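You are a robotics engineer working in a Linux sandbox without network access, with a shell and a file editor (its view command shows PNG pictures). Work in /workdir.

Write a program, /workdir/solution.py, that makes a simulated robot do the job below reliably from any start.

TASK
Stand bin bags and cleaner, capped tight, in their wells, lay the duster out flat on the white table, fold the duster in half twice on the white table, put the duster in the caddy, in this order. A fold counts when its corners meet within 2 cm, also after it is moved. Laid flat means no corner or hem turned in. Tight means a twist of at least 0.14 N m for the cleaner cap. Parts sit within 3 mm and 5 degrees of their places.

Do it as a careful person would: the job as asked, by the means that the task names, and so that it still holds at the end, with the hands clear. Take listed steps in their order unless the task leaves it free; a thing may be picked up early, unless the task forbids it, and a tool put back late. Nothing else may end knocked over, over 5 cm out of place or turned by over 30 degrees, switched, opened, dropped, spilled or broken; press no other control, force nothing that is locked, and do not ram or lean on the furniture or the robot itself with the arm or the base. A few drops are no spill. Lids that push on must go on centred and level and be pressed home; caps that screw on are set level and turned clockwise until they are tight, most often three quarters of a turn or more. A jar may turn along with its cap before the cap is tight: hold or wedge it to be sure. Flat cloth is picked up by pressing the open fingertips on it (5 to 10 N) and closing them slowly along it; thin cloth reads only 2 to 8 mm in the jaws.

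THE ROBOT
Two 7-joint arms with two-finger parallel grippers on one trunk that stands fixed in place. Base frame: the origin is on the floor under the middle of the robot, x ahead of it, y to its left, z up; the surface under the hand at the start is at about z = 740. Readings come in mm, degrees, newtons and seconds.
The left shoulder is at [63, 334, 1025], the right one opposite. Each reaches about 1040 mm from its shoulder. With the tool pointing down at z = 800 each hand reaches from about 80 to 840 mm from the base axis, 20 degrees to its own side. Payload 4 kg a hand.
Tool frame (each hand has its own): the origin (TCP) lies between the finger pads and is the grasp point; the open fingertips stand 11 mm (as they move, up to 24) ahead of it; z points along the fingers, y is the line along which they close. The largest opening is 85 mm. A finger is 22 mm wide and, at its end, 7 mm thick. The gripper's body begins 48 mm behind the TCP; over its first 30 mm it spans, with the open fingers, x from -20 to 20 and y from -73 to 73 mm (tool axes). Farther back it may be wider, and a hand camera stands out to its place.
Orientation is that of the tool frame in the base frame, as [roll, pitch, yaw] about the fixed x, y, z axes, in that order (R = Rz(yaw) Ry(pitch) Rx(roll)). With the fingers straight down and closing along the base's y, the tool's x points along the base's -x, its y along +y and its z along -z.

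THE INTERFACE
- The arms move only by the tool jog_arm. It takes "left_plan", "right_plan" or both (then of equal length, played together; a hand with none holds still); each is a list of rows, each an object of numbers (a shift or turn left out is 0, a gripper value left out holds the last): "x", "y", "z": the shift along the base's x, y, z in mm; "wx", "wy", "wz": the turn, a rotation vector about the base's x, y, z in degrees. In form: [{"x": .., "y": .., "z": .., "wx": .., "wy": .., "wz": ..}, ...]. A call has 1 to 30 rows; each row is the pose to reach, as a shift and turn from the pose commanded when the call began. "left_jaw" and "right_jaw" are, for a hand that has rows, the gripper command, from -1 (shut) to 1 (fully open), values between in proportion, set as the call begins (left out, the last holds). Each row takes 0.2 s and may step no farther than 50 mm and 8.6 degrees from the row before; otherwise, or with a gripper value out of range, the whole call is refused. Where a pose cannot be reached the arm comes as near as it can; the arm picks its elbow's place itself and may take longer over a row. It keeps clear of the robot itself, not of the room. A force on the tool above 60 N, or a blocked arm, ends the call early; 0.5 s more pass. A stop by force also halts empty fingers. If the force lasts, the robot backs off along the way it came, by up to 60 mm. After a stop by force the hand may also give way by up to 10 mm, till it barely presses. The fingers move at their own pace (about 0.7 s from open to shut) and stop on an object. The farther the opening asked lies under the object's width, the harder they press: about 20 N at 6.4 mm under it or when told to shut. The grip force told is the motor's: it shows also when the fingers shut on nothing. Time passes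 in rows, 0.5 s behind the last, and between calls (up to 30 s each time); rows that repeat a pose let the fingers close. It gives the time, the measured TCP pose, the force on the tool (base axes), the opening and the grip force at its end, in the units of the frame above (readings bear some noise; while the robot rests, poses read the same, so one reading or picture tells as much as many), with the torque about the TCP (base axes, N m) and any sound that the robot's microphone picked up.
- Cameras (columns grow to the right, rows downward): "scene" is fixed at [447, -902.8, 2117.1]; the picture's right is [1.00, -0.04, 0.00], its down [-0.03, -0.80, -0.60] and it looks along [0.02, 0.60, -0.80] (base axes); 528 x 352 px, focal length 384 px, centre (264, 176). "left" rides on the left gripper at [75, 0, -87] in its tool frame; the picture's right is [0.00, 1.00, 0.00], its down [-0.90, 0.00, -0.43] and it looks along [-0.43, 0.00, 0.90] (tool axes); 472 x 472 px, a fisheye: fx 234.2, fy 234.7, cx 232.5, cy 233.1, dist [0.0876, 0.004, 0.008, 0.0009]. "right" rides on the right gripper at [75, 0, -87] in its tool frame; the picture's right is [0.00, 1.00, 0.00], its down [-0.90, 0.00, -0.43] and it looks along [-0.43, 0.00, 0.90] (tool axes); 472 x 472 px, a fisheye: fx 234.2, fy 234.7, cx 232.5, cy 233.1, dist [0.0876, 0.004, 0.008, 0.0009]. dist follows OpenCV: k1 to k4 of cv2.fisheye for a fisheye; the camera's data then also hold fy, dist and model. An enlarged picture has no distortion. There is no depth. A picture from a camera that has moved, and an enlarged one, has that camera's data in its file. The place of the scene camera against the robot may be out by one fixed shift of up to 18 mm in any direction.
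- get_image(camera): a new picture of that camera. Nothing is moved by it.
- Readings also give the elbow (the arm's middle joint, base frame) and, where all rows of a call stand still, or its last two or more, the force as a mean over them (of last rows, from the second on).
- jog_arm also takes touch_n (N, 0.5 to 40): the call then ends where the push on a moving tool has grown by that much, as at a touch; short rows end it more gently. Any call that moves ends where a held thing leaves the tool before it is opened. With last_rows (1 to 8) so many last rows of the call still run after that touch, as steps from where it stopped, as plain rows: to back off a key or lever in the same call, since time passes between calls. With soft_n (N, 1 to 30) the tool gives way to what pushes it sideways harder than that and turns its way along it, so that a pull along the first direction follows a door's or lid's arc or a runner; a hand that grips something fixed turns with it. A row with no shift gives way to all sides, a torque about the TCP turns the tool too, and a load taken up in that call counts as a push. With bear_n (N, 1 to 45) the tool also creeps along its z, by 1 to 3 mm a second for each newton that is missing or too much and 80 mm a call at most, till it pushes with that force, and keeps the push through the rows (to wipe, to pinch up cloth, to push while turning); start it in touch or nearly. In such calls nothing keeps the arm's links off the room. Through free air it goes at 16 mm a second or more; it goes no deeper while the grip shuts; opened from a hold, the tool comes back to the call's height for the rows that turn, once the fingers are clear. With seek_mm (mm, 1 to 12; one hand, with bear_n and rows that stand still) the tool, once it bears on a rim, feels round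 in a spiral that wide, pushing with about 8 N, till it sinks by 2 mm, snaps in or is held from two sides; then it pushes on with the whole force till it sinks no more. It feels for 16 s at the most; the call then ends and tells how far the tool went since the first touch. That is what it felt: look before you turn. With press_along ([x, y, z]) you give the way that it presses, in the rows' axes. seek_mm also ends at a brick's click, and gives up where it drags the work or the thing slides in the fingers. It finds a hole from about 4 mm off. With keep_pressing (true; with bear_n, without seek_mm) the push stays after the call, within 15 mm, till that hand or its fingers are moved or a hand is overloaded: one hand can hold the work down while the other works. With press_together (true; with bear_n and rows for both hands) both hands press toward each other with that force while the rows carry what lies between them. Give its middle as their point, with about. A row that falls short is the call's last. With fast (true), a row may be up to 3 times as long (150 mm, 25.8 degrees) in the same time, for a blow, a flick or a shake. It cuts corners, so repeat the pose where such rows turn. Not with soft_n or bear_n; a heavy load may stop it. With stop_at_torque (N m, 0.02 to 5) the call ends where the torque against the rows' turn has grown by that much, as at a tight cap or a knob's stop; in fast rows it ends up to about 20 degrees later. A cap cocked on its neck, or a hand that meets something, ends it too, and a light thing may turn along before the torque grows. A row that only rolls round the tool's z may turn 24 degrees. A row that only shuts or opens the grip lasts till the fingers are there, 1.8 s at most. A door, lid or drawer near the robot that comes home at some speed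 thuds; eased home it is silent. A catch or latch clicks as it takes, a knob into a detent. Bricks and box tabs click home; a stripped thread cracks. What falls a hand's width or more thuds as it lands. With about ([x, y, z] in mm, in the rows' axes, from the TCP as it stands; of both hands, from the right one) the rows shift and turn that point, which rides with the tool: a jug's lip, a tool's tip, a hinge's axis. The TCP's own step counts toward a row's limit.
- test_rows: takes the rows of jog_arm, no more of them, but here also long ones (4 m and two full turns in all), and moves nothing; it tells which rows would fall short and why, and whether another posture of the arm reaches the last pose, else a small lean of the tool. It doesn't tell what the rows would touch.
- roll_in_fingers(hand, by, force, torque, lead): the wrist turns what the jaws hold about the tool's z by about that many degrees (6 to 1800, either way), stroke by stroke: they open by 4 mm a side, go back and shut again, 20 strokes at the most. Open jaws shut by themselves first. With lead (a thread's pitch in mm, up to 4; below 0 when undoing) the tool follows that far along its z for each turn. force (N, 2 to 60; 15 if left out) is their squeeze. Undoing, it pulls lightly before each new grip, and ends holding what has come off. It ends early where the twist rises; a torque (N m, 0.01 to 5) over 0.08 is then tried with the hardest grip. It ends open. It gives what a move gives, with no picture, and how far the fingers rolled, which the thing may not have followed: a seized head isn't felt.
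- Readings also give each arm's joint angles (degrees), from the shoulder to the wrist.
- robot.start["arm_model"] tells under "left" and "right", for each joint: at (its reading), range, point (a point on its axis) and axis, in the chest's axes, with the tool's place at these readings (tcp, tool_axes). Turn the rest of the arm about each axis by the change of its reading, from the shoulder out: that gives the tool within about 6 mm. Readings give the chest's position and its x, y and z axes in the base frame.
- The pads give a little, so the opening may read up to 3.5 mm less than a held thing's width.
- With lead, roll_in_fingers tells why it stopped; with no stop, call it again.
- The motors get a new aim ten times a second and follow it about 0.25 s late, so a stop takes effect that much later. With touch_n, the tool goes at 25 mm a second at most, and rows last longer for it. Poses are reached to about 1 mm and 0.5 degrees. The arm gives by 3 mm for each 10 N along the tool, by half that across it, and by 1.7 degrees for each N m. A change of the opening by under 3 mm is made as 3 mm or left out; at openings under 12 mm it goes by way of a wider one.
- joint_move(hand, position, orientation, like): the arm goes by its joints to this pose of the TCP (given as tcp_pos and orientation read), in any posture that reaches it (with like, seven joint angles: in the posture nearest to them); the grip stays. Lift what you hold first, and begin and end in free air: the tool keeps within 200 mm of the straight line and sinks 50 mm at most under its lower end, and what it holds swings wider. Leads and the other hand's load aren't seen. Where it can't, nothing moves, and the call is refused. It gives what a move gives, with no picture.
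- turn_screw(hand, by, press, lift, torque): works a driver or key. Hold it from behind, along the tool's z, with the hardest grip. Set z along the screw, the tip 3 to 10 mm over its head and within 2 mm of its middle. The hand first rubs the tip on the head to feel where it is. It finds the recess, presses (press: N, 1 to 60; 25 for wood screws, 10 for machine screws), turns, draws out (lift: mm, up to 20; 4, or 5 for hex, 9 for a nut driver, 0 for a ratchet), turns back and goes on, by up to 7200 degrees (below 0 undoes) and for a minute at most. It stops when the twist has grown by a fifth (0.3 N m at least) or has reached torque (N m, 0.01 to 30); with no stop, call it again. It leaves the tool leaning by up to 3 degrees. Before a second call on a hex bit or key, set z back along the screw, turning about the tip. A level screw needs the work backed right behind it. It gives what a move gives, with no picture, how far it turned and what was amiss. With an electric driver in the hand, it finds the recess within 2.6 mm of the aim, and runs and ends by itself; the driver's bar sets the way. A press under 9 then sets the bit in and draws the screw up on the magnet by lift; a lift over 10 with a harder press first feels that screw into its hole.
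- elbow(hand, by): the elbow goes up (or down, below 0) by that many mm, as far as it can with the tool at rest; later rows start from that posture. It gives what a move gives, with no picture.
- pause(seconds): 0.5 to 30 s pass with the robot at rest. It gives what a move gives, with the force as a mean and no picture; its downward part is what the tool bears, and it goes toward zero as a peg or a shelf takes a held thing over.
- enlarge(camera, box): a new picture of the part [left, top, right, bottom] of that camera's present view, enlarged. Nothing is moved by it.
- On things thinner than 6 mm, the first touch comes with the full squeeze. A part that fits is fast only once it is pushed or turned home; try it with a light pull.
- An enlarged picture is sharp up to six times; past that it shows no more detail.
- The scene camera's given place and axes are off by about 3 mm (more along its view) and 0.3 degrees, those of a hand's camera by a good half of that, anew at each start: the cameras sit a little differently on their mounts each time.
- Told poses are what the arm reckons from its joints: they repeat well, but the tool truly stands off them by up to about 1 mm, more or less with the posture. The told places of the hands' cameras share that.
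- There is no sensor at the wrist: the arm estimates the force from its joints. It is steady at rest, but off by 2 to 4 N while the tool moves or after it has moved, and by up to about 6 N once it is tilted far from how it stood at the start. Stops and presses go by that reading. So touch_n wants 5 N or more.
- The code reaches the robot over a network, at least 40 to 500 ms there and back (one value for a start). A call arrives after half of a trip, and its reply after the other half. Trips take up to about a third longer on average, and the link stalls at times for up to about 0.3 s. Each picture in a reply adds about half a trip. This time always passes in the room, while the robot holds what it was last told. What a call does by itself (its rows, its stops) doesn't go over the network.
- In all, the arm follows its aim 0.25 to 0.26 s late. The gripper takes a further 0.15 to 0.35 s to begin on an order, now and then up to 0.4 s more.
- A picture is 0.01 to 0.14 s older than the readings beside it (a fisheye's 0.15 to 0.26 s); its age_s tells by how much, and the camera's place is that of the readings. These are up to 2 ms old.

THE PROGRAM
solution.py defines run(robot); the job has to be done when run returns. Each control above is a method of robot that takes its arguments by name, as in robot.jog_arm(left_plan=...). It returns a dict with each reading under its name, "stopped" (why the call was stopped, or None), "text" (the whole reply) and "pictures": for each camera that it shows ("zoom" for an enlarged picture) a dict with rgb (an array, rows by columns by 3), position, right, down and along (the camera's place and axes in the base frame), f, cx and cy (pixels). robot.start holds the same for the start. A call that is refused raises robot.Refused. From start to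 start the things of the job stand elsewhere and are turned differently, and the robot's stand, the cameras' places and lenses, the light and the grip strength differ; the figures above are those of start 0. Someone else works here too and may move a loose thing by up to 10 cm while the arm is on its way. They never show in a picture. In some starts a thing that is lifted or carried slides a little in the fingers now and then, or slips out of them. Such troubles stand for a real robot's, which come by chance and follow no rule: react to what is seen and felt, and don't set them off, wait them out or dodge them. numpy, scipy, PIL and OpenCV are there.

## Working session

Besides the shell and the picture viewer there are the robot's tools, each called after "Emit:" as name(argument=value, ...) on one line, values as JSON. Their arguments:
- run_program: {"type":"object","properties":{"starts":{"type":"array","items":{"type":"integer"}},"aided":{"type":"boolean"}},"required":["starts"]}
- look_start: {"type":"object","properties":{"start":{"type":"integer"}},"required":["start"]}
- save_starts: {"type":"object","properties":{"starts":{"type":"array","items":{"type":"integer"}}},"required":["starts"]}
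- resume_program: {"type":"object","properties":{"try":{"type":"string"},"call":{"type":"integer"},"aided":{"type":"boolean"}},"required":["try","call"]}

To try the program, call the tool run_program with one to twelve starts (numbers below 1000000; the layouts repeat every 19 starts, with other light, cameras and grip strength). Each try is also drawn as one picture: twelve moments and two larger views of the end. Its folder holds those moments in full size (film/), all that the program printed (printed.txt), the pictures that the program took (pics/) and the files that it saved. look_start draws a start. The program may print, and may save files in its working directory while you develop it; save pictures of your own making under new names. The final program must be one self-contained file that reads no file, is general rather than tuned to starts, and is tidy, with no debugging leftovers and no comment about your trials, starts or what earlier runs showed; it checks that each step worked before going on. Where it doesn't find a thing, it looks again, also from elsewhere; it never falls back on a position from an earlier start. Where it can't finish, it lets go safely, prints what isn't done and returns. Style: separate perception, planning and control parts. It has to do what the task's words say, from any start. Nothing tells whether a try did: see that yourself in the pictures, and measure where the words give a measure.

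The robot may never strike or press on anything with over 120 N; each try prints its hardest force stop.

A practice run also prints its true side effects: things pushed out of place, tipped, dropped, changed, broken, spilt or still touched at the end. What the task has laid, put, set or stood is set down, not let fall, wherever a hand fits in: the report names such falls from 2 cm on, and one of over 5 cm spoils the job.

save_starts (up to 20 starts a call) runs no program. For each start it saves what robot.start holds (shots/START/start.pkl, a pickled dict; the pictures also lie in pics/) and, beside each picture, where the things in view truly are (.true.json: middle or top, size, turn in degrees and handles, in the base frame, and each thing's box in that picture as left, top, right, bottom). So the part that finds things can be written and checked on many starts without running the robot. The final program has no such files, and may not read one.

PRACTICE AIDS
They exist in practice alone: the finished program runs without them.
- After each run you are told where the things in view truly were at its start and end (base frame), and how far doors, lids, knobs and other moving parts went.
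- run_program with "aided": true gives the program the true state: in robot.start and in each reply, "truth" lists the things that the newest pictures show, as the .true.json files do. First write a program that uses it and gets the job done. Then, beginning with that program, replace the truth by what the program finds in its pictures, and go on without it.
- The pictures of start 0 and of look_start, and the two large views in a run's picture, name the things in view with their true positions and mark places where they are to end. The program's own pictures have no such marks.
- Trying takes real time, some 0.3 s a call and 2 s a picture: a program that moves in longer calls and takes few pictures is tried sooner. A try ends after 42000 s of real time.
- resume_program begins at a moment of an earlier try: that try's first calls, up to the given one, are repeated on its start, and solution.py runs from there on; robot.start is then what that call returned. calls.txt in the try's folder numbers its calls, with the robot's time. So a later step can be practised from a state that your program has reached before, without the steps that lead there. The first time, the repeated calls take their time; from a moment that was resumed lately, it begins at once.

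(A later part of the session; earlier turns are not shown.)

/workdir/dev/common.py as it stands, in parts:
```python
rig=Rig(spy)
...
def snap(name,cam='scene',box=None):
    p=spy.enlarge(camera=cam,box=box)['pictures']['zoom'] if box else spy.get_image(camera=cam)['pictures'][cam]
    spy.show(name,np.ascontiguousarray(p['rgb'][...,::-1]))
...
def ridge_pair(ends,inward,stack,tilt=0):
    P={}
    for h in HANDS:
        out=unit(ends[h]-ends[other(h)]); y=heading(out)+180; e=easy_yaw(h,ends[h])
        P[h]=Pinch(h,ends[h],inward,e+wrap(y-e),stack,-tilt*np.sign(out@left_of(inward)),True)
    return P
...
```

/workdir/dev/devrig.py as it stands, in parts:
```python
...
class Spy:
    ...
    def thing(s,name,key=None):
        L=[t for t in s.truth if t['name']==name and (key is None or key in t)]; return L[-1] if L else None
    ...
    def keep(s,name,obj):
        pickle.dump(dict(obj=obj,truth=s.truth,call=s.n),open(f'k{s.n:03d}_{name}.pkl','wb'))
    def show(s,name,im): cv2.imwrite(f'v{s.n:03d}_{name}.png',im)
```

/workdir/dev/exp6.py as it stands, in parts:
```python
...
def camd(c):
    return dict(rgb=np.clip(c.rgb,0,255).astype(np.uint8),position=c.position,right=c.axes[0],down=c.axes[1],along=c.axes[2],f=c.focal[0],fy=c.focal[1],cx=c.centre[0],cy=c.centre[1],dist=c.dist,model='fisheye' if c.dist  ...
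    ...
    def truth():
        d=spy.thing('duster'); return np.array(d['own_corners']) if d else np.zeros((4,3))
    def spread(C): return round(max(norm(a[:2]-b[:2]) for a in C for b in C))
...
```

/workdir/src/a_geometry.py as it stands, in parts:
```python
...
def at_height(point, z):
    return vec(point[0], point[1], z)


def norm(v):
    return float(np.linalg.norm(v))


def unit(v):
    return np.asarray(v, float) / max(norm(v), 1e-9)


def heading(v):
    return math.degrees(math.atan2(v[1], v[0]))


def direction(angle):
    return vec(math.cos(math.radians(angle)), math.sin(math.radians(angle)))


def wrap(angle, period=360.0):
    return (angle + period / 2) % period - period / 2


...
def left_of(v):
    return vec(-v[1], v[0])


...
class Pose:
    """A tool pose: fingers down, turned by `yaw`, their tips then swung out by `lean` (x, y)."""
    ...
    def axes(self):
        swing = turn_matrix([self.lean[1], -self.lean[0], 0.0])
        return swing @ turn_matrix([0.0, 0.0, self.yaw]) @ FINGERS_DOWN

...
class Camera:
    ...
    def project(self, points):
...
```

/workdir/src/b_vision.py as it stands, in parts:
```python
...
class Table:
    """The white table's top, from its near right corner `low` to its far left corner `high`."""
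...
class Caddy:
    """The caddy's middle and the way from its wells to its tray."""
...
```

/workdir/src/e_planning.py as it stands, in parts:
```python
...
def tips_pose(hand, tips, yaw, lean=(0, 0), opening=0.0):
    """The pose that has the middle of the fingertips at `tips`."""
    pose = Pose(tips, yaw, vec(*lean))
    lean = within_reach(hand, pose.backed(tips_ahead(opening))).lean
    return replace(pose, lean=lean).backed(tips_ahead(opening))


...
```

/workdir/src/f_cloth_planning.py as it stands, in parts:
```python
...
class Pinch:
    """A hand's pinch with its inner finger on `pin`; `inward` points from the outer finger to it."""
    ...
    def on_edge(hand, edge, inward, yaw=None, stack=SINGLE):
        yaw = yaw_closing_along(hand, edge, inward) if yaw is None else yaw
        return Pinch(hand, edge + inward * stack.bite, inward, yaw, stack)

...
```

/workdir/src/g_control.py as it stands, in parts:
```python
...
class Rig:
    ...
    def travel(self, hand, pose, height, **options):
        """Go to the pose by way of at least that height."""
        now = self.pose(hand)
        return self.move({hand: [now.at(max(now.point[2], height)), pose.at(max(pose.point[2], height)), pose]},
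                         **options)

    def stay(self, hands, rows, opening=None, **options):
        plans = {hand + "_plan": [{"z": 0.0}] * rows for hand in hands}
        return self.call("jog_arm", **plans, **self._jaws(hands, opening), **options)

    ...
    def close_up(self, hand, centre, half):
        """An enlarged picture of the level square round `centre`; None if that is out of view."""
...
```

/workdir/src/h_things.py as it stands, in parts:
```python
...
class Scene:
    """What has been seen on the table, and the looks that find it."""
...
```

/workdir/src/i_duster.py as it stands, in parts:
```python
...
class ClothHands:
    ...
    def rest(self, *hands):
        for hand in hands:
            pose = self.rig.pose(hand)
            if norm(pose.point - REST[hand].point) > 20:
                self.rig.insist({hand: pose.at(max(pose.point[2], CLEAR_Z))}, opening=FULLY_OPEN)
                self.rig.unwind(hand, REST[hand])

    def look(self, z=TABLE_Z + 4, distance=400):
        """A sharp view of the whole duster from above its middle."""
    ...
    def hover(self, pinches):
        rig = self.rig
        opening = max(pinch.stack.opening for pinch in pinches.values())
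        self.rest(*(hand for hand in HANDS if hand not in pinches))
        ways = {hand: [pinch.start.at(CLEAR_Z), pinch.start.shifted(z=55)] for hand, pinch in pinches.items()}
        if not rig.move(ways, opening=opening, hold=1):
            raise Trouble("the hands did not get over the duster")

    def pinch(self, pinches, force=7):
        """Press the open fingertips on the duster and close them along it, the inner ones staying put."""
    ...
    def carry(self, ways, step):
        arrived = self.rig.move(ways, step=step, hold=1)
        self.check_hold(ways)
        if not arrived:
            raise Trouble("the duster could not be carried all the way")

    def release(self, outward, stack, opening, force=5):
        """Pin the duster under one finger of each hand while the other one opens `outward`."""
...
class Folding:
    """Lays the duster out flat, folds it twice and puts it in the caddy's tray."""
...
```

```bash
cd /workdir && cat src/h_things.py
```

```text
# ----------------------------------------------------------------------
# Looking round
# ----------------------------------------------------------------------

CLEAR_Z = 960.0
REST = {"left": Pose(vec(400, 540, 1050), 200.0), "right": Pose(vec(430, -400, 1050), 180.0)}


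class Scene:
    """What has been seen on the table, and the looks that find it."""

    def __init__(self, rig):
        self.rig = rig
        self.table = None
        self.caddy = None
        self.standing = {}
        self.lying = {}
        self.load = None

    def without(self, *things):
        return {thing: top for thing, top in self.standing.items() if thing not in things}

    def go(self, pose, opening=None):
        """Take the right hand to the pose over whatever stands in the way, and check its load."""
        if not self.load:
            self.rig.travel("right", pose, CLEAR_Z, opening=opening, hold=1)
            return
        height = passing_height(self.rig.pose("right"), pose, self.load, self.standing, self.caddy)
        self.rig.travel("right", pose, height, step=30, hold=1)
        self.check_load()

    def check_load(self):
        if self.rig.opening("right") < self.load.width - 6:
            thing, self.load = self.load.thing, None
            self.rig.stay(["right"], 2, opening=self.rig.opening("right") + 10)
            raise Trouble(f"the {thing.name} is not between the fingers")

    def look_from(self, target, distance, yaw=180.0):
        if self.load:
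            distance = max(distance, WELL_RIM_Z + 20 + self.load.hang - CAMERA_ON_TOOL[2] - target[2])
        self.go(viewing_pose("right", target, distance, yaw), opening=FULLY_OPEN)

    def locate_table(self):
        for place in ((430, 300), (370, 420), (470, 500), (330, 340)):
            self.rig.move({"left": Pose(vec(*place, 1050), 180.0)}, hold=1)
            self.table = find_table(self.rig.picture("left"))
            if self.table:
                self.rig.move({"left": REST["left"]})
                return
        raise Trouble("the white table's edges were not found")

    def locate_caddy(self):
        """Find the caddy from above its middle, where its rim is its outline."""
        spots = [self.table.low + spot for spot in vec((290, 300), (290, 550), (400, 200), (150, 350))]
        middle = self.caddy.middle if self.caddy else spots.pop(0)
        for _ in range(8):
            target = at_height(middle, CADDY_RIM_Z)
            self.look_from(target, 305)
            outline = blue_patch([self.rig.picture("right"), self.rig.close_up("right", target, (135, 175))],
                                 self.table)
            if outline is None:
                if not spots:
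                    break
                middle = spots.pop(0)
                continue
            caddy, middle = fit_caddy(outline), (outline.min(0) + outline.max(0)) / 2
            if caddy and norm(caddy.middle - target[:2]) < 70:
                self.caddy = caddy
                return
        raise Trouble("the caddy was not found")

    def top_of(self, thing, near, yaw=180.0, reach=25.0):
        """The middle of the thing's top, seen from straight above; None if it is not near there."""
        for look in range(4):
            self.look_from(near, 175, yaw)
            camera = self.rig.close_up("right", near, reach + thing.radius)
            top, clearness = find_rims(camera, thing, near, reach)
            if clearness > 0.5 and norm(top - near) < 5:
                return top
            if clearness > 0.35 and norm(top - near) >= 5:
                near, reach = top, 12.0
            elif look == 0 or clearness > 0.35:
                yaw += 40 if yaw < 200 else -40
            else:
                break
        return None

    def locate_well(self, well):
        """The well's rim, seen with the hand over the tray."""
        for _ in range(3):
            near = at_height(self.caddy.place(*WELL_PLACES[well]), WELL_RIM_Z)
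            top = self.top_of(well, near, heading(self.caddy.to_tray), reach=10.0)
            if top is not None:
                return top
            self.locate_caddy()
        raise Trouble(f"the {well.name} was not found")

    def calibrate_camera(self):
        """Measure how far the right camera's view is off, by seeing one well from two sides."""
        first = self.locate_well(SMALL_WELL)
        first_axes = self.rig.axes("right")
        second = self.top_of(SMALL_WELL, first, self.rig.pose("right").yaw + 170, reach=8.0)
        if second is not None:
            error = np.linalg.solve((first_axes - self.rig.axes("right"))[:2, :2], (first - second)[:2])
            if norm(error) < 6:
                self.rig.camera_error["right"] += np.append(error, 0)

    def side_views(self, depth, places):
        """Slanting views to both sides from each place along the table, `depth` in from its near edge."""
        views = []
        for along in places:
            self.look_from(at_height(self.table.low + vec(depth, along), TABLE_Z), 320)
            views += [SideView(self.rig.enlarged("right", box), self.table)
                      for box in ([25, 30, 255, 260], [215, 30, 445, 260])]
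        return views

    def survey(self, things):
        """Find the things, standing or lying, looking from more places while one is missing."""
        self.standing = self.without(*things)
        self.lying = {}
        area = self.table.low, self.table.low + vec(520, 820)
        views = []
        for depth, places in ((170, (80, 250, 420, 590)), (330, (650, 450, 250, 80)), (90, (160, 340, 520, 720))):
            views += self.side_views(depth, places)
            things = [thing for thing in things if not self._stands(thing, likely_places(views, thing, *area))
                      and not self._lies(thing, likely_places(views[-8:], thing, *area,
                                                              level_axes(range(0, 360, 15)), step=6.0))]
            if not things:
                return
        raise Lost(f"the {things[0].name} was not found on the table")

    def _stands(self, thing, places):
        for match, middle, _ in places[:3]:
            top = self.top_of(thing, at_height(middle, TABLE_Z + thing.height)) if match > 0.3 else None
            if top is not None:
                self.standing[thing] = top
                return True
        return False

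    def _lies(self, thing, places):
        return any(match > 0.25 and self.sees_lying(thing, middle) for match, middle, _ in places[:3])

    def sees_lying(self, thing, near):
        """Whether the thing, seen from straight above, lies on its side near there."""
        for _ in range(3):
            self.look_from(near, 260)
            views = [SideView(self.rig.close_up("right", near, 120), self.table)]
            _, middle, axis = likely_places(views, thing, near - 50, near + 50, level_axes(range(0, 360, 10)))[0]
            places = likely_places(views, thing, middle - 8, middle + 8,
                                   level_axes(heading(axis) + np.arange(-24, 25, 2)), step=1.0)
            places = [place for place in places if place[0] > max(places[0][0] - 0.04, 0.5)]
            if not places:
                return False
            middle, axis = (np.mean([place[part] for place in places], axis=0) for part in (1, 2))
            if norm(middle - near) < 20:
                self.lying[thing] = middle, unit(axis)
                return True
            near = middle
        return False

    def locate(self, thing):
        """The thing's top as it stands now, searched for anew if it has moved; None if it lies on its side."""
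        top = self.top_of(thing, self.standing[thing]) if thing in self.standing else None
        if top is not None:
            self.standing[thing] = top
        elif not (thing in self.lying and self.sees_lying(thing, self.lying[thing][0])):
            self.survey([thing])
        return self.standing.get(thing)


# ----------------------------------------------------------------------
# Bin bags and cleaner
# ----------------------------------------------------------------------

class Stowing:
    """Stands the bin bags and the cleaner, capped tight, in their wells."""

    LEAST_TWIST = 0.22

    def __init__(self, rig, scene):
        self.rig, self.scene = rig, scene

    def persist(self, step, *arguments, tries=5):
        """Do the step, and begin it anew with empty hands as long as it meets trouble."""
        for left in reversed(range(tries)):
            try:
                return step(*arguments)
            except Trouble as trouble:
                print(f"Trouble: {trouble}.")
                self.free_hands()
                if not left or isinstance(trouble, Lost):
                    raise

    def free_hands(self):
        if self.scene.load:
            try:
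                self.set_on_table(self.rig.point("right")[:2])
            except Trouble as trouble:
                print(f"Trouble: {trouble}.")
        self.let_go_of_bottle()
        self.scene.go(self.rig.pose("right").at(CLEAR_Z))

    # Picking and placing

    def pick(self, thing):
        rig, scene, hold = self.rig, self.scene, HOLDS[thing]
        top = self.upright_top(thing)
        opening = hold.width + 26
        pose = clearest_grasp("right", top + vec(0, 0, hold.hang - thing.height), opening, scene.without(thing),
                              scene.caddy)
        scene.go(pose.at(top[2] + 35), opening)
        rig.aim("right", pose.at(top[2] + 35))
        if not rig.move({"right": pose}, touch_n=10):
            raise Trouble(f"the fingers met something on their way round the {thing.name}")
        if not self.closes_on(hold.width):
            raise Trouble(f"the fingers did not close on the {thing.name}")
        scene.load = hold
        del scene.standing[thing]

    def closes_on(self, width):
        """Shut the right hand; if it holds nothing that wide, open it again and say so."""
        self.rig.stay(["right"], 3, opening=0)
        if abs(self.rig.opening("right") - width + 1) < 4:
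            return True
        self.rig.stay(["right"], 2, opening=width + 24)
        return False

    def lower(self, place, rim_z, floor_z):
        """Lower the load past `rim_z` till it stands on `floor_z`; tell whether it got over halfway."""
        rig, hang = self.rig, self.scene.load.hang
        above = Pose(at_height(place, rim_z + hang + 14), rig.pose("right").yaw)
        self.scene.go(above)
        rig.aim("right", above)
        for seek in (rim_z > floor_z, False):
            rig.move({"right": rig.pose("right").at(floor_z + hang + 1)}, touch_n=7, step=3)
            self.scene.check_load()
            rig.stay(["right"], 3, bear_n=6)
            if rig.point("right")[2] - hang < max((rim_z + floor_z) / 2, TABLE_Z + 12):
                return True
            if seek:
                rig.stay(["right"], 2, bear_n=10, seek_mm=6)
        return False

    def let_go(self, floor_z):
        rig, scene = self.rig, self.scene
        hold, scene.load = scene.load, None
        scene.standing[hold.thing] = at_height(rig.point("right"), floor_z + hold.thing.height)
        rig.stay(["right"], 2, opening=hold.width + 22)
        rig.move({"right": rig.pose("right").at(CLEAR_Z)}, step=30)

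    def set_on_table(self, wanted, room=100):
        scene = self.scene
        for _ in range(3):
            spot = free_spot(wanted, scene.table, scene.caddy, scene.standing, room)
            if self.lower(spot, TABLE_Z, TABLE_Z):
                break
            wanted = spot + vec(60, 40)
        self.let_go(TABLE_Z)

    def stand_in_well(self, thing, well):
        scene = self.scene
        self.pick(thing)
        rim = scene.locate_well(well)
        if not self.lower(rim, WELL_RIM_Z, CADDY_FLOOR_Z):
            raise Trouble(f"the {thing.name} did not go down into the {well.name}")
        self.let_go(CADDY_FLOOR_Z)
        top = scene.top_of(thing, scene.standing[thing], reach=12.0)
        scene.locate_caddy()
        if top is None or norm(top[:2] - scene.caddy.place(*WELL_PLACES[well])) > 10:
            raise Trouble(f"the {thing.name} is not seen upright in the {well.name}")

    # Things that have slipped and fallen over

    def upright_top(self, thing):
        """The thing's top, once it stands the right way up."""
        scene = self.scene
        for _ in range(5):
            top = scene.locate(thing)
            if top is None:
                self.stand_up(thing)
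            elif thing is CAP and shows_hollow(self.rig.close_up("right", top, 25), top):
                self.turn_cap_over(top)
            else:
                return top
        raise Trouble(f"the {thing.name} could not be stood up")

    def work_site(self, *things):
        """A free spot beside the caddy that both hands reach."""
        scene = self.scene
        wanted = vec(max(scene.table.low[0] + 90, 400), scene.caddy.middle[1] + 240)
        return free_spot(wanted, scene.table, scene.caddy, scene.without(*things), 140)

    def stand_up(self, thing):
        rig, scene = self.rig, self.scene
        site = self.work_site(thing) + vec(20, 60)
        self.shift_fallen(thing, *scene.lying.pop(thing), site)
        if not scene.sees_lying(thing, at_height(site, TABLE_Z + thing.radius)):
            raise Trouble(f"the {thing.name} is not where it was laid")
        middle, axis = scene.lying.pop(thing)
        if thing in (BOTTLE, CAPPED):
            label = middle + axis * (np.mean(thing.marked) - thing.height / 2)
            self.straddle(at_height(label - axis * 52, TABLE_Z + 27), axis, 2 * thing.radius)
            if self.closes_on(2 * thing.radius):
                rig.stay(["right"], 2, opening=2 * thing.radius + 24)
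            else:
                middle, axis = 2 * label - middle, -axis
        grip_height = min(92.0, 0.76 * thing.height)
        self.tip(thing, middle + axis * (grip_height - thing.height / 2), axis, grip_height)
        scene.standing[thing] = at_height(middle + axis * (grip_height - thing.height / 2), TABLE_Z + thing.height)

    def turn_cap_over(self, top):
        site = self.work_site(CAP) + vec(20, 60)
        del self.scene.standing[CAP]
        self.shift_fallen(CAP, top, vec(0, 1, 0), site)
        self.tip(CAP, at_height(site, top[2] - 5), vec(0, -1, 0), CAP.radius)
        self.tip(CAP, at_height(site, TABLE_Z + CAP.radius), vec(0, -1, 0), CAP.height - 5)
        self.scene.standing[CAP] = at_height(site, top[2])

    def straddle(self, point, axis, width, then_turn=0.0):
        """Bring the open fingers down on both sides of something that runs along `axis`."""
        pose = Pose(point, yaw_closing_along("right", point, vec(-axis[1], axis[0]), then_turn))
        self.scene.go(pose.shifted(z=60), width + 24)
        self.rig.move({"right": pose}, touch_n=12)

    def shift_fallen(self, thing, middle, axis, site):
        """Lay the thing along y on the site, where the hand can lean over it from either end."""
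        rig, scene = self.rig, self.scene
        turn, width = wrap(90 - heading(axis), 180), 2 * thing.radius
        for aside in (0, 16, -16):
            self.straddle(at_height(middle + vec(-axis[1], axis[0], 0) * aside, TABLE_Z + 27), axis, width, turn)
            if self.closes_on(width):
                break
        else:
            raise Trouble(f"the fingers did not close on the fallen {thing.name}")
        scene.load = Hold(replace(thing, radius=thing.height / 2 + 10), 31, width)
        scene.go(Pose(at_height(site, TABLE_Z + 50), rig.pose("right").yaw + turn))
        scene.load = None
        self.put_down(TABLE_Z + 24, width)

    def tip(self, thing, point, axis, rest_height):
        """Turn the thing a quarter, so that the end toward `axis` comes up and `point` rests that high."""
        rig, width = self.rig, 2 * thing.radius
        yaw = yaw_closing_along("right", point, vec(-axis[1], axis[0]))
        before = Pose(point, yaw, -45 * axis[:2]).backed(12)
        after = Pose(at_height(point, TABLE_Z + rest_height + 25), yaw, 45 * axis[:2]).backed(12)
        self.scene.go(before.backed(55), width + 24)
        rig.move({"right": before}, touch_n=12)
        if not self.closes_on(width):
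            raise Trouble(f"the fingers did not close on the fallen {thing.name}")
        rig.move({"right": [before.at(after.point[2]), after]}, step=25, hold=1)
        self.put_down(after.point[2] - 28, width)

    def put_down(self, lowest, width):
        rig = self.rig
        rig.move({"right": rig.pose("right").at(lowest)}, touch_n=6, step=3)
        rig.stay(["right"], 2, opening=width + 24)
        clear = rig.pose("right").backed(55)
        rig.move({"right": [clear, clear.at(CLEAR_Z)]}, step=[15, 45])

    # The cap

    def cap_cleaner(self):
        """Stand the bottle where both hands reach it, hold it, set the cap on and turn it tight."""
        scene = self.scene
        if CAPPED not in scene.standing:
            site = self.work_site(BOTTLE)
            if BOTTLE not in scene.standing or norm(scene.standing[BOTTLE][:2] - site) > 30:
                self.pick(BOTTLE)
                self.set_on_table(site, 140)
            self.pick(CAP)
            self.hold_bottle(BOTTLE)
            self.set_cap_on()
        else:
            self.hold_bottle(CAPPED)
        self.tighten_cap()
        self.let_go_of_bottle()

    def hold_bottle(self, bottle):
        rig, scene = self.rig, self.scene

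        def seen():
            top = scene.top_of(bottle, scene.standing[bottle])
            if top is None:
                del scene.standing[bottle]
                raise Trouble("the bottle is not where it was set down")
            scene.standing[bottle] = top
            return side_hold(top)

        hold = seen()
        rig.move({"left": [Pose(at_height(hold.point + vec(0, 260, 0), CLEAR_Z), hold.yaw, hold.lean * 0.7),
                           hold.backed(75).shifted(z=60), hold.backed(75)]}, opening=FULLY_OPEN)
        hold = seen()
        rig.aim("left", hold.backed(70))
        if not rig.move({"left": hold}, touch_n=10):
            raise Trouble("the left hand met something on its way round the bottle")
        rig.stay(["left"], 3, opening=0)
        if abs(rig.opening("left") - 2 * bottle.radius + 2) > 4:
            raise Trouble("the left hand did not close on the bottle")
        seen()

    def let_go_of_bottle(self):
        rig = self.rig
        pose = rig.pose("left")
        if norm(pose.lean) > 45:
            rig.stay(["left"], 2, opening=FULLY_OPEN)
            rig.move({"left": [pose.backed(75), pose.backed(75).shifted(y=60, z=120), REST["left"]]},
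                     step=[20, 45, 45])

    def set_cap_on(self):
        rig, scene = self.rig, self.scene
        neck = scene.standing[BOTTLE]
        if not self.lower(neck, neck[2], neck[2] - 9):
            raise Trouble("the cap did not go down over the neck")
        rig.stay(["right"], 2, opening=50)
        scene.load = None
        del scene.standing[BOTTLE]
        scene.standing[CAPPED] = at_height(neck, TABLE_Z + CAPPED.height)

    def tighten_cap(self):
        """Turn the cap stroke by stroke till, twice running, it bears a twist well over the one asked for."""
        rig = self.rig
        top = self.scene.standing[CAPPED]
        grip = Pose(top + vec(0, 0, 8), easy_yaw("right", top) + 80)
        firm = 0
        for _ in range(12):
            if norm((rig.point("right") - top)[:2]) > 5:
                self.scene.go(grip.shifted(z=35), 56)
            rig.move({"right": grip}, opening=50)
            rig.aim("right", grip)
            rig.stay(["right"], 2, opening=0)
            if abs(rig.opening("right") - 2 * CAP.radius) > 3:
                raise Trouble("the fingers did not close on the cap")
            rig.stay(["right"], 3, bear_n=8)
            start = rig.point("right")[2]
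            rig.roll("right", -30 if firm else -160, bear_n=8, stop_at_torque=0.45)
            sunk = start - rig.point("right")[2]
            rig.roll("right", -8)
            borne = rig.twist("right") - rig.twist("left")
            rig.stay(["right"], 2, opening=50)
            twist = (borne - rig.twist("right") + rig.twist("left")) / 2
            print(f"Cap stroke: sank {sunk:.1f} mm, twist {twist:.2f} N m.")
            firm = firm + 1 if twist > self.LEAST_TWIST else 0
            grip = grip.shifted(z=-min(max(sunk, 0), 1.5))
            if firm == 2:
                rig.move({"right": rig.pose("right").at(CLEAR_Z)}, step=30)
                return
        raise Trouble("the cap did not get tight")
```

```bash
cd /workdir && nproc && for d in runs/04[0-5]*; do echo == $d; grep -v '^    c' $d/log.txt | grep -v -E 'leans|look|carry|release' | cut -c1-210; done
```

```text
2
== runs/040_start1
[15 t=347 r=95] pinch {'left': ([468.0, 92.0], -1, 269, 1, 4.3), 'right': ([463.0, -152.0], -1, 89, 1, 4.0)} [[588,-183,743],[595,113,749],[341,121,743],[336,-174,743]] open=0.89 top=771
[34 t=385 r=321] FOLD1 [-12.   3.  -3.] [-11.   7.  -4.]
[41 t=405 r=433] pinch {'left': ([592.0, 6.0], 89, 179, 2, 8.6), 'right': ([483.0, 8.0], 89, 359, 2, 7.9)} [[609,-122,747],[615,129,750],[605,134,749],[599,-116,743]] open=0.45 top=775
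[63 t=445 r=697] FOLD2 [[-15, 7, 4], [-14, 4, -13], [-4, -11, -12], [0, 0, 0]] 21
== runs/041_start1
[15 t=348 r=92] pinch {'left': ([468.0, 92.0], -1, 269, 1, 4.0), 'right': ([463.0, -153.0], -1, 89, 1, 4.3)} [[588,-183,743],[594,113,750],[341,121,743],[335,-174,743]] open=0.89 top=769
[19 t=361 r=205] opened [[589,-122,748],[594,175,757],[584,178,751],[581,-117,743]] open=0.51 top=778
[21 t=363 r=213] backed [[589,-122,748],[594,175,757],[584,178,751],[581,-117,743]] open=0.51 top=778
[30 t=384 r=250] FOLD1 [-10.   3.  -6.] [-8.  5. -5.]
[37 t=404 r=373] pinch {'left': ([574.0, 30.0], 89, 179, 2, 9.4), 'right': ([467.0, 32.0], 89, 359, 2, 7.9)} [[593,-96,748],[601,143,756],[590,154,750],[584,-92,743]] open=0.43 top=780
[43 t=416 r=488] opened [[565,203,743],[571,220,787],[556,231,780],[556,225,764]] open=0.26 top=787
[44 t=417 r=497] backed [[565,203,743],[570,218,788],[555,230,781],[556,225,765]] open=0.27 top=788
[52 t=433 r=521] FOLD2 [[-15, 12, -7], [-14, 7, -23], [-5, -15, -45], [0, 0, 0]] 29
[61 t=453 r=610] pinch {'right': ([497.0, 132.0], 87, 177, 4, 9.4)} [[569,221,743],[572,221,769],[561,236,760],[561,228,747]] open=0.24 top=787
[74 t=477 r=816] TRAY [[-6, 17, -8], [-5, 14, -21], [3, 14, -27], [0, 0, 0]] 18
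== runs/042_start1
[15 t=348 r=64] pinch {'left': ([468.0, 92.0], -1, 269, 1, 4.0), 'right': ([463.0, -152.0], -1, 89, 1, 4.0)} [[588,-184,743],[596,112,749],[343,121,743],[336,-173,743]] open=0.88 top=770
[19 t=361 r=139] backed [[588,-144,749],[594,154,756],[583,157,751],[580,-138,743]] open=0.51 top=785
[21 t=366 r=150] down [[588,-144,749],[594,153,756],[583,157,751],[580,-138,743]] open=0.53 top=759
[23 t=369 r=164] pressed [np.float64(0.0), np.float64(3.1000000000000227)] [[587,-144,748],[595,153,756],[583,157,751],[580,-138,743]] open=0.53 top=756
[25 t=372 r=173] ironed [[587,-144,749],[594,153,756],[583,156,751],[580,-138,743]] open=0.54 top=757
[33 t=387 r=190] FOLD1 [-11.   3.  -5.] [-7.  6. -6.]
[40 t=407 r=261] pinch {'left': ([576.0, 6.0], 89, 179, 2, 8.3), 'right': ([461.0, 8.0], 89, 359, 2, 7.6)} [[596,-113,749],[597,129,756],[587,135,751],[588,-112,744]] open=0.45 top=773
[44 t=419 r=331] backed [[569,215,743],[563,237,766],[555,243,753],[559,232,743]] open=0.28 top=775
[46 t=426 r=341] down [[569,214,743],[564,233,767],[556,241,754],[559,231,743]] open=0.28 top=778
[48 t=429 r=356] pressed [np.float64(5.0), np.float64(3.2000000000000455)] [[569,215,744],[563,226,769],[554,242,754],[558,232,743]] open=0.27 top=782
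[50 t=431 r=368] ironed [[567,218,744],[562,229,769],[553,245,754],[557,235,743]] open=0.28 top=780
[57 t=444 r=382] FOLD2 [[-9, 16, -15], [-5, 6, -26], [5, -11, -25], [0, 0, 0]] 30
[67 t=466 r=452] pinch {'right': ([487.0, 134.0], 89, 179, 4, 10.1)} [[566,221,744],[558,230,770],[551,246,755],[555,238,743]] open=0.24 top=790
[80 t=490 r=590] TRAY [[-4, 18, -9], [4, 12, -23], [16, 6, -26], [0, 0, 0]] 23
== runs/043_start1
[15 t=348 r=57] pinch {'left': ([468.0, 92.0], -1, 269, 1, 4.3), 'right': ([463.0, -152.0], -1, 89, 1, 4.3)} [[588,-184,743],[595,113,750],[342,121,743],[336,-174,743]] open=0.89 top=772
[20 t=359 r=120] opened [[665,-154,748],[666,144,757],[656,146,751],[657,-148,743]] open=0.52 top=782
[21 t=361 r=125] backed [[664,-154,748],[666,143,757],[656,146,751],[657,-148,743]] open=0.53 top=763
[33 t=394 r=153] FOLD1 [-10.   3.  -6.] [-7.  6. -5.]
[40 t=414 r=220] pinch {'left': ([648.0, -2.0], 90, 180, 2, 9.7), 'right': ([536.0, -2.0], 90, 360, 2, 7.6)} [[666,-127,748],[673,112,754],[662,123,750],[660,-123,743]] open=0.44 top=774
[41 t=419 r=249] Traceback (most recent call last):
  File "/workdir/dev/exp6.py", line 30, in run
    exec(TRIALS,{**globals(),**locals()})
    ~~~~^^^^^^^^^^^^^^^^^^^^^^^^^^^^^^^^^
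  File "<string>", line 17, in <module>
  File "/workdir/dev/exp6.py", line 24, in g
    try: r=f(self,*a,**k)
           ~^^^^^^^^^^^^^
    raise Trouble("the duster could not be carried all the way")
sol.Trouble: the duster could not be carried all the way

== runs/044_start1
[15 t=348 r=56] pinch {'left': ([468.0, 105.0], -1, 269, 1, 4.0), 'right': ([463.0, -166.0], -1, 89, 1, 4.0)} [[588,-183,744],[595,114,750],[343,122,743],[337,-173,743]] open=0.89 top=769
[18 t=356 r=97] l0 (array([-7.,  4.,  4.]), array([-12.,   7.,  -3.]))
[22 t=365 r=161] l25 (array([-4.,  2.,  5.]), array([-8.,  6.,  0.]))
[26 t=374 r=217] l25-0 (array([-3.,  3.,  5.]), array([-6.,  7.,  0.]))
[41 t=401 r=288] FOLD1 (array([-2.,  3.,  5.]), array([-5.,  6.,  1.]))
[48 t=422 r=385] pinch {'left': ([575.0, 18.0], 89, 179, 2, 7.9), 'right': ([452.0, 20.0], 89, 359, 2, 9.4)} [[439,-102,745],[439,146,743],[438,150,748],[432,-90,747]] open=0.44 top=775
[49 t=425 r=405] hung ([(2, -5, 29), (-4, -2, 31), (20, 0, 37), (-18, 7, 53)], 39)
[52 t=432 r=453] l0 ([(5, -5, 3), (-34, 7, 3), (15, -3, 6), (14, 0, 11)], 49)
[56 t=441 r=516] l40 ([(9, -3, 3), (-31, 8, 3), (15, -5, 7), (7, 1, 13)], 48)
[60 t=451 r=584] l40-0 ([(10, -4, 3), (-24, 6, 3), (13, -6, 8), (2, 5, 16)], 39)
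[74 t=478 r=657] FOLD2 ([(11, -5, 3), (-25, 6, 3), (12, -6, 9), (2, 4, 17)], 38)
== runs/045_start1
[15 t=349 r=59] pinch {'left': ([468.0, 105.0], -1, 269, 1, 4.3), 'right': ([463.0, -165.0], -1, 89, 1, 4.0)} [[589,-184,744],[596,113,750],[341,120,743],[336,-174,743]] open=0.9 top=767
[18 t=358 r=116] l25-0 (array([-3.,  3.,  5.]), array([-8.,  7.,  1.]))
[32 t=385 r=181] FOLD1 (array([-3.,  3.,  5.]), array([-8.,  7.,  0.]))
[39 t=404 r=243] pinch {'left': ([574.0, 16.0], 89, 179, 2, 7.6), 'right': ([451.0, 18.0], 89, 359, 2, 4.0)} [[447,-117,745],[441,147,743],[437,150,748],[440,-109,747]] open=0.46 top=770
[41 t=407 r=266] hung ([(0, -20, 5), (-15, -15, 7), (24, 16, 34), (-10, 19, 37)], 50)
[44 t=414 r=309] l0 ([(11, -19, 3), (23, -21, 3), (-7, 16, 4), (-27, 24, 5)], 68)
[48 t=423 r=366] l40 ([(-4, -29, 3), (27, -30, 3), (-18, 35, 4), (-6, 24, 6)], 78)
[52 t=433 r=426] l40-0 ([(-34, -33, 3), (39, -36, 3), (-6, 38, 3), (1, 31, 9)], 86)
[69 t=459 r=493] FOLD2 ([(-34, -34, 3), (40, -37, 3), (-5, 37, 3), (0, 34, 9)], 86)
```

```bash
cd /workdir && wc -l runs/044_start1/calls.txt && sed -n '1,3p;150,156p;188,196p' runs/044_start1/calls.txt | cut -c1-150; tail -5 runs/044_start1/calls.txt | cut -c1-150; ls runs/044_start1
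```

```text
226 runs/044_start1/calls.txt
1 6.8 s joint_move
2 14.4 s joint_move
3 16.8 s jog_arm
150 318.6 s jog_arm
151 323.4 s joint_move
152 324.7 s jog_arm
153 325.8 s jog_arm
154 326.9 s joint_move
155 328.0 s jog_arm
156 328.3 s get_image
188 395.3 s jog_arm
189 399.4 s joint_move
190 400.6 s jog_arm
191 401.0 s get_image
192 401.6 s enlarge
193 402.2 s enlarge
194 410.5 s jog_arm
195 412.0 s jog_arm
196 413.8 s jog_arm
222 473.2 s jog_arm
223 476.4 s joint_move
224 478.2 s jog_arm
225 478.6 s get_image
226 479.3 s enlarge
calls.txt
film
film.png
k008_look.pkl
k041_look.pkl
k074_look.pkl
log.txt
pics
printed.txt
solution.py
v008_look.png
v019_l0.png
v023_l25.png
v027_l25-0.png
v041_look.png
v050_hung.png
v053_l0.png
v057_l40.png
v061_l40-0.png
v074_look.png
```

```bash
cd /workdir && cat >> dev/common.py <<'EOF'
def variant(options):
    """each run takes the next option"""
    import fcntl
    with open('/workdir/tmp/counter','r+') as f:
        fcntl.flock(f,fcntl.LOCK_EX); n=int(f.read() or 0); f.seek(0); f.write(str(n+1)); f.truncate()
    o=options[n%len(options)]; spy.say('VARIANT',o); return o
def layers(ids,ax=(0,1)):
    """offsets (x,y) of the corners ids from the first one, heights, spread"""
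    C=truth()[ids]; return ' '.join(f'({c[0]-C[0,0]:.0f},{c[1]-C[0,1]:.0f},z{c[2]-740:.0f})' for c in C)+f' spread {spread(C)} top {spy.thing("duster")["top_z"]-740:.0f} c1 {C[0,:2].round()}'
def strip_ids():
    """bottom-left, top-left, top-right, bottom-right of a strip whose first fold was a ridge fold (start 1)"""
    return
def side_look(name,point,hand='left',yaw=270,dist=150,half=60):
    pose=Pose(at_height(point,TABLE_Z+90)-vec(*direction(yaw+180),0)*dist,yaw,direction(yaw+180)*35)
    rig.travel(hand,pose,900,opening=85,hold=1); c=rig.close_up(hand,at_height(point,TABLE_Z+10),half)
    if c: spy.show(name,np.ascontiguousarray(np.clip(c.rgb,0,255).astype(np.uint8)[...,::-1]))
EOF
echo -n 0 > tmp/counter
cat > tmp/trials.py <<'EOF'
exec(open('/workdir/dev/common.py').read())
sc=Scene(rig); sc.table=Table(vec(250,-662),vec(830,538)); sc.caddy=Caddy(vec(521,-371),vec(0,1))
fo=Folding(rig,sc); hands=fo.hands; hands.centre=vec(510,20)
V=variant([dict(two=True,stack=DOUBLE),dict(two=False,stack=DOUBLE)])
v=hands.look(z=TABLE_Z+9,distance=330); C=truth(); spy.say(C.round())
L=[i for i in np.argsort(C[:,2]) if C[i,1]>20]; R=[i for i in np.argsort(C[:,2]) if C[i,1]<20]
ids=[L[0],L[1],R[1],R[0]]; spy.say(ids)
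cl,cr=C[L,:2].mean(0),C[R,:2].mean(0); left=unit(cl-cr); ahead=-left_of(left); st=V['stack']
ends={'left':cr+ahead*128+left*st.bite,'right':cr+ahead*22+left*st.bite}
P={h:replace(p,centred=False) for h,p in ridge_pair(ends,left,st,tilt=7).items()}
if not V['two']: P={'right':replace(P['right'],tilt=0,yaw=P['right'].yaw-180)}
hands.hover(P); hands.pinch(P); snap('pinched','right')
W={}
for h,p in P.items():
    goal=at_height(p.pin+left*(norm(cl-cr)-2*st.bite+8),TABLE_Z+24); start=at_height(p.pin,st.top); W[h]=[]
    for s in np.arange(1,11)/10:
        g=s/2+(1-math.cos(math.pi*s))/4
        W[h].append(tips_pose(h,start+(goal-start)*g+vec(0,0,85*math.sin(math.pi*s)),p.yaw,left*10+left_of(left)*p.tilt))
hands.carry(W,step=[40]*8+[20]*2); spy.say('held',layers(ids)); snap('held','right')
hands.release({h:left for h in P},replace(DOUBLE,drop=-6),80); spy.say('FOLD2',layers(ids))
hands.centre=cl+(ahead-left)*73
v=hands.look(z=TABLE_Z+16,distance=300); spy.say('FOLD2',layers(ids))
EOF
```

```text
(no output)
```

Emit:
resume_program(try="044_start1", call=193, aided=true)

```text
start 1: the program ran to its end; ended at 463 s after 30 calls; force stops 0; side effects: bag roll on the floor; picture: runs/046_start1/film.png
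truly, at the start (base frame, mm): cleaner bottle middle [336.0, -506.0, 810.0], turned 162.0 degrees; bin bag roll middle [316.0, -121.0, 800.0], turned 118.0 degrees; cleaner cap middle [328.0, -226.0, 750.0], turned -66.0 degrees; duster middle [457.0, 269.0, 761.0], its own corners [[342.0, 227.0, 769.0], [453.0, 182.0, 748.0], [472.0, 230.0, 788.0], [485.0, 421.0, 743.0]], 31% lying open; white table top [540.0, -60.0, 740.0], turned -90.0 degrees; caddy top [520.0, -330.0, 744.0], turned -90.0 degrees; rag middle [471.0, -829.0, 752.0], its own corners [[425.0, -764.0, 743.0], [420.0, -775.0, 749.0], [398.0, -780.0, 743.0], [413.0, -769.0, 758.0]], 31% lying open; order thirteen bag middle [660.0, -800.0, 868.0], turned -87.0 degrees; order fifteen bag middle [660.0, -925.0, 868.0], turned -85.0 degrees
truly, at the end (base frame, mm): cleaner bottle middle [336.0, -506.0, 810.0], turned 162.0 degrees; cleaner cap middle [328.0, -226.0, 750.0], turned -66.0 degrees; duster middle [516.0, 108.0, 753.0], its own corners [[445.0, 159.0, 777.0], [445.0, 153.0, 743.0], [442.0, 157.0, 748.0], [436.0, 183.0, 765.0]], 28% lying open; white table top [540.0, -60.0, 740.0], turned -90.0 degrees; caddy top [520.0, -330.0, 744.0], turned -90.0 degrees
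```

Emit:
resume_program(try="044_start1", call=193, aided=true)

```text
start 1: the program ran to its end; ended at 442 s after 27 calls; force stops 0; side effects: bag roll on the floor; picture: runs/047_start1/film.png
truly, at the start (base frame, mm): cleaner bottle middle [336.0, -506.0, 810.0], turned 162.0 degrees; bin bag roll middle [316.0, -121.0, 800.0], turned 118.0 degrees; cleaner cap middle [328.0, -226.0, 750.0], turned -66.0 degrees; duster middle [457.0, 269.0, 761.0], its own corners [[342.0, 227.0, 769.0], [453.0, 182.0, 748.0], [472.0, 230.0, 788.0], [485.0, 421.0, 743.0]], 31% lying open; white table top [540.0, -60.0, 740.0], turned -90.0 degrees; caddy top [520.0, -330.0, 744.0], turned -90.0 degrees; rag middle [471.0, -829.0, 752.0], its own corners [[425.0, -764.0, 743.0], [420.0, -775.0, 749.0], [398.0, -780.0, 743.0], [413.0, -769.0, 758.0]], 31% lying open; order thirteen bag middle [660.0, -800.0, 868.0], turned -87.0 degrees; order fifteen bag middle [660.0, -925.0, 868.0], turned -85.0 degrees
truly, at the end (base frame, mm): cleaner bottle middle [336.0, -506.0, 810.0], turned 162.0 degrees; cleaner cap middle [328.0, -226.0, 750.0], turned -66.0 degrees; duster middle [506.0, 93.0, 755.0], its own corners [[450.0, 145.0, 779.0], [449.0, 171.0, 743.0], [448.0, 176.0, 748.0], [453.0, 180.0, 765.0]], 28% lying open; white table top [540.0, -60.0, 740.0], turned -90.0 degrees; caddy top [520.0, -330.0, 744.0], turned -90.0 degrees
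```

```bash
cd /workdir && cat > dev/lastn.sh <<'EOF'
cd /workdir; ds=$(ls -d runs/* | tail -${1:-1})
for d in $ds; do echo "== $d"; grep -v '^    c' $d/log.txt | grep -v -E "\] (look|carry|release|leans)" | cut -c1-${2:-200}; grep '!!' $d/log.txt | sed 's/|.*!!/!!/' | cut -c1-200; done
python3 - $ds <<'PY'
import sys,glob,cv2,numpy as np
rows=[]
for d in sys.argv[1:]:
    ims=[cv2.imread(f) for f in sorted(glob.glob(d+'/v*.png'))]
    ims=[cv2.resize(i,None,fx=330/i.shape[0],fy=330/i.shape[0],interpolation=cv2.INTER_AREA) for i in ims]
    row=[]
    for i in ims:
        if sum(j.shape[1] for j in row)+i.shape[1]>1700: rows.append(np.hstack(row)); row=[]
        row.append(i)
    if row: rows.append(np.hstack(row))
if rows:
    W=max(r.shape[1] for r in rows); cv2.imwrite('tmp/a.png',np.vstack([cv2.copyMakeBorder(r,0,0,0,W-r.shape[1],0) for r in rows]))
PY
EOF
sh dev/lastn.sh 2
```

```text
== runs/046_start1
[0 t=402 r=0] VARIANT {'two': True, 'stack': Stack(layers=2, bite=54, drop=4, ridge=10)}
[6 t=406 r=7] [[ 443. -131.  746.]
 [ 447.  168.  743.]
 [ 445.  171.  748.]
 [ 438. -125.  747.]]
[6 t=406 r=7] [np.int64(1), np.int64(2), np.int64(3), np.int64(0)]
[13 t=428 r=87] pinch {'left': ([569.0, -76.0], 89, 179, 2, 7.2), 'right': ([463.0, -74.0], 89, 359, 2, 7.9)} [[445,-79,756],[449,164,743],[447,168,748],[439,-82,767]] open=0.45 top=782
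[15 t=432 r=132] held (0,0,z3) (-2,4,z8) (-2,-34,z37) (5,-31,z25) spread 38 top 52 c1 [444. 153.]
[22 t=443 r=221] FOLD2 (0,0,z3) (-3,4,z8) (-9,30,z24) (0,6,z37) spread 31 top 42 c1 [445. 153.]
[30 t=461 r=238] FOLD2 (0,0,z3) (-3,4,z8) (-9,30,z25) (0,6,z37) spread 31 top 42 c1 [445. 153.]
== runs/047_start1
[0 t=402 r=0] VARIANT {'two': False, 'stack': Stack(layers=2, bite=54, drop=4, ridge=10)}
[6 t=406 r=6] [[ 443. -131.  746.]
 [ 447.  168.  743.]
 [ 445.  171.  748.]
 [ 438. -125.  747.]]
[6 t=406 r=6] [np.int64(1), np.int64(2), np.int64(3), np.int64(0)]
[13 t=421 r=54] pinch {'right': ([463.0, -74.0], 89, 179, 2, 10.4)} [[440,-81,756],[445,165,743],[443,169,748],[445,-85,790]] open=0.49 top=790
[15 t=425 r=77] held (0,0,z3) (-2,4,z8) (4,-56,z62) (0,-53,z28) spread 60 top 62 c1 [448. 171.]
[22 t=436 r=137] FOLD2 (0,0,z3) (-1,5,z8) (4,9,z25) (1,-26,z39) spread 35 top 60 c1 [449. 171.]
[27 t=441 r=143] FOLD2 (0,0,z3) (-1,5,z8) (4,9,z25) (1,-26,z39) spread 35 top 60 c1 [449. 171.]
```

View /workdir/tmp/a.png

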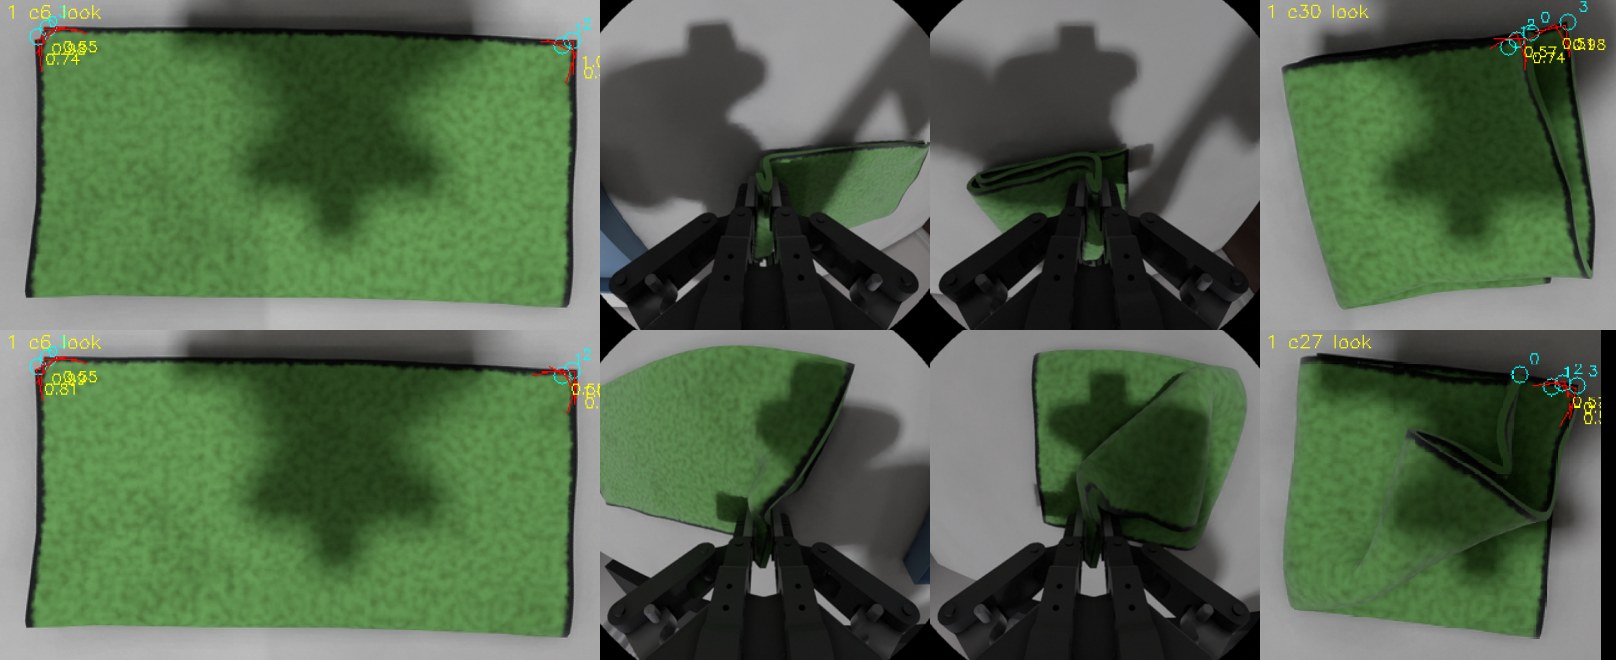

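```bash
cd /workdir && cat >> dev/common.py <<'EOF'
def stack_views(name,corner,floor=TABLE_Z):
    """pictures of the open corner from -x, from the diagonal, from +y and from above"""
    cams=[]; t=at_height(corner,floor+10)
    hands.rest('right')
    for az,yaw,el,h in ((175,270,36,150),(135,225,40,170),(90,180,40,170),(135,225,80,230)):
        cam=at_height(t[:2]+direction(az)*h/math.tan(math.radians(el)),t[2]+h)
        pose=Pose(t,yaw,-direction(az)*(15 if el<60 else 0)); pose=replace(pose,point=cam-pose.axes@CAMERA_ON_TOOL)
        rig.travel('left',pose,880,opening=85,hold=2); c=rig.close_up('left',t,48)
        if c: cams.append(c)
    spy.keep(name,[camd(c) for c in cams])
    ims=[]
    for c in cams:
        im=np.ascontiguousarray(np.clip(c.rgb*1.2,0,255).astype(np.uint8)[...,::-1])
        for p in c.project(truth()): cv2.circle(im,tuple(int(a) for a in p),2,(0,0,255),-1)
        ims.append(cv2.resize(im,None,fx=330/im.shape[0],fy=330/im.shape[0]))
    spy.show(name,np.hstack(ims))
def fold_pinch(view,stack=FOURFOLD):
    outline=view.outline(); middle=(outline.min(0)+outline.max(0))/2
    fold=outline[(np.abs(outline[:,0]-middle[0])<40)&(outline[:,1]<middle[1])]
    slope,y=np.polyfit(fold[:,0]-middle[0],fold[:,1],1)
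    return Pinch.on_edge('right',vec(middle[0],y),unit(vec(-slope,1)),stack=stack)
def tidy(lean,end_lean=15,drag=60,lift=65,stack=FOURFOLD,drop=8):
    v=hands.look(z=TABLE_Z+14,distance=300); p=fold_pinch(v,stack)
    hands.hover({'right':p}); hands.pinch({'right':p},force=8); spy.say('  pinched',layers(ids))
    yaw=p.yaw+wrap(90-heading(p.inward)); T=vec(0,1)
    way=[tips_pose('right',at_height(p.pin+T*a,TABLE_Z+z),yaw,T*l) for a,z,l in ((10,lift,0),(-drag*0.3,lift,lean),(-drag*0.7,45,lean),(-drag,26,lean),(-drag-10,20,end_lean))]
    hands.carry({'right':way[:4]},step=[20,20,15,15]); spy.say('  dragged',layers(ids))
    hands.carry({'right':way[4:]},step=15); spy.say('  laid',layers(ids))
    hands.centre=p.pin+T*(20-drag)
    hands.release({'right':-T},replace(FOURFOLD,drop=drop),60,force=7); spy.say('TIDY',lean,layers(ids))
EOF
cat > tmp/trials.py <<'EOF'
exec(open('/workdir/dev/common.py').read())
sc=Scene(rig); sc.table=Table(vec(250,-662),vec(830,538)); sc.caddy=Caddy(vec(521,-371),vec(0,1))
fo=Folding(rig,sc); hands=fo.hands; hands.centre=vec(510,90)
rig.stay(['right'],1)
ids=[3,0,1,2]
C=truth(); spy.say(C.round(),layers(ids)); 
stack_views('s0',C[:,:2].mean(0))
for i,lean in enumerate((-25,0,0,20)):
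    tidy(lean,drag=40); stack_views(f's{i+1}',truth()[:,:2].mean(0))
EOF
```

```text
(no output)
```

Emit:
resume_program(try="044_start1", call=226, aided=true)

```text
start 1: the program ran to its end; ended at 763 s after 142 calls; force stops 0; side effects: bag roll on the floor; picture: runs/048_start1/film.png
truly, at the start (base frame, mm): cleaner bottle middle [336.0, -506.0, 810.0], turned 162.0 degrees; bin bag roll middle [316.0, -121.0, 800.0], turned 118.0 degrees; cleaner cap middle [328.0, -226.0, 750.0], turned -66.0 degrees; duster middle [457.0, 269.0, 761.0], its own corners [[342.0, 227.0, 769.0], [453.0, 182.0, 748.0], [472.0, 230.0, 788.0], [485.0, 421.0, 743.0]], 31% lying open; white table top [540.0, -60.0, 740.0], turned -90.0 degrees; caddy top [520.0, -330.0, 744.0], turned -90.0 degrees; rag middle [471.0, -829.0, 752.0], its own corners [[425.0, -764.0, 743.0], [420.0, -775.0, 749.0], [398.0, -780.0, 743.0], [413.0, -769.0, 758.0]], 31% lying open; order thirteen bag middle [660.0, -800.0, 868.0], turned -87.0 degrees; order fifteen bag middle [660.0, -925.0, 868.0], turned -85.0 degrees
truly, at the end (base frame, mm): cleaner bottle middle [336.0, -506.0, 810.0], turned 162.0 degrees; cleaner cap middle [328.0, -226.0, 750.0], turned -66.0 degrees; duster middle [490.0, -93.0, 753.0], its own corners [[429.0, -12.0, 743.0], [431.0, -9.0, 749.0], [417.0, -33.0, 757.0], [418.0, -45.0, 743.0]], 28% lying open; white table top [540.0, -60.0, 740.0], turned -90.0 degrees; caddy top [520.0, -330.0, 744.0], turned -90.0 degrees; caddy middle [520.0, -370.0, 762.0], turned -90.0 degrees
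```

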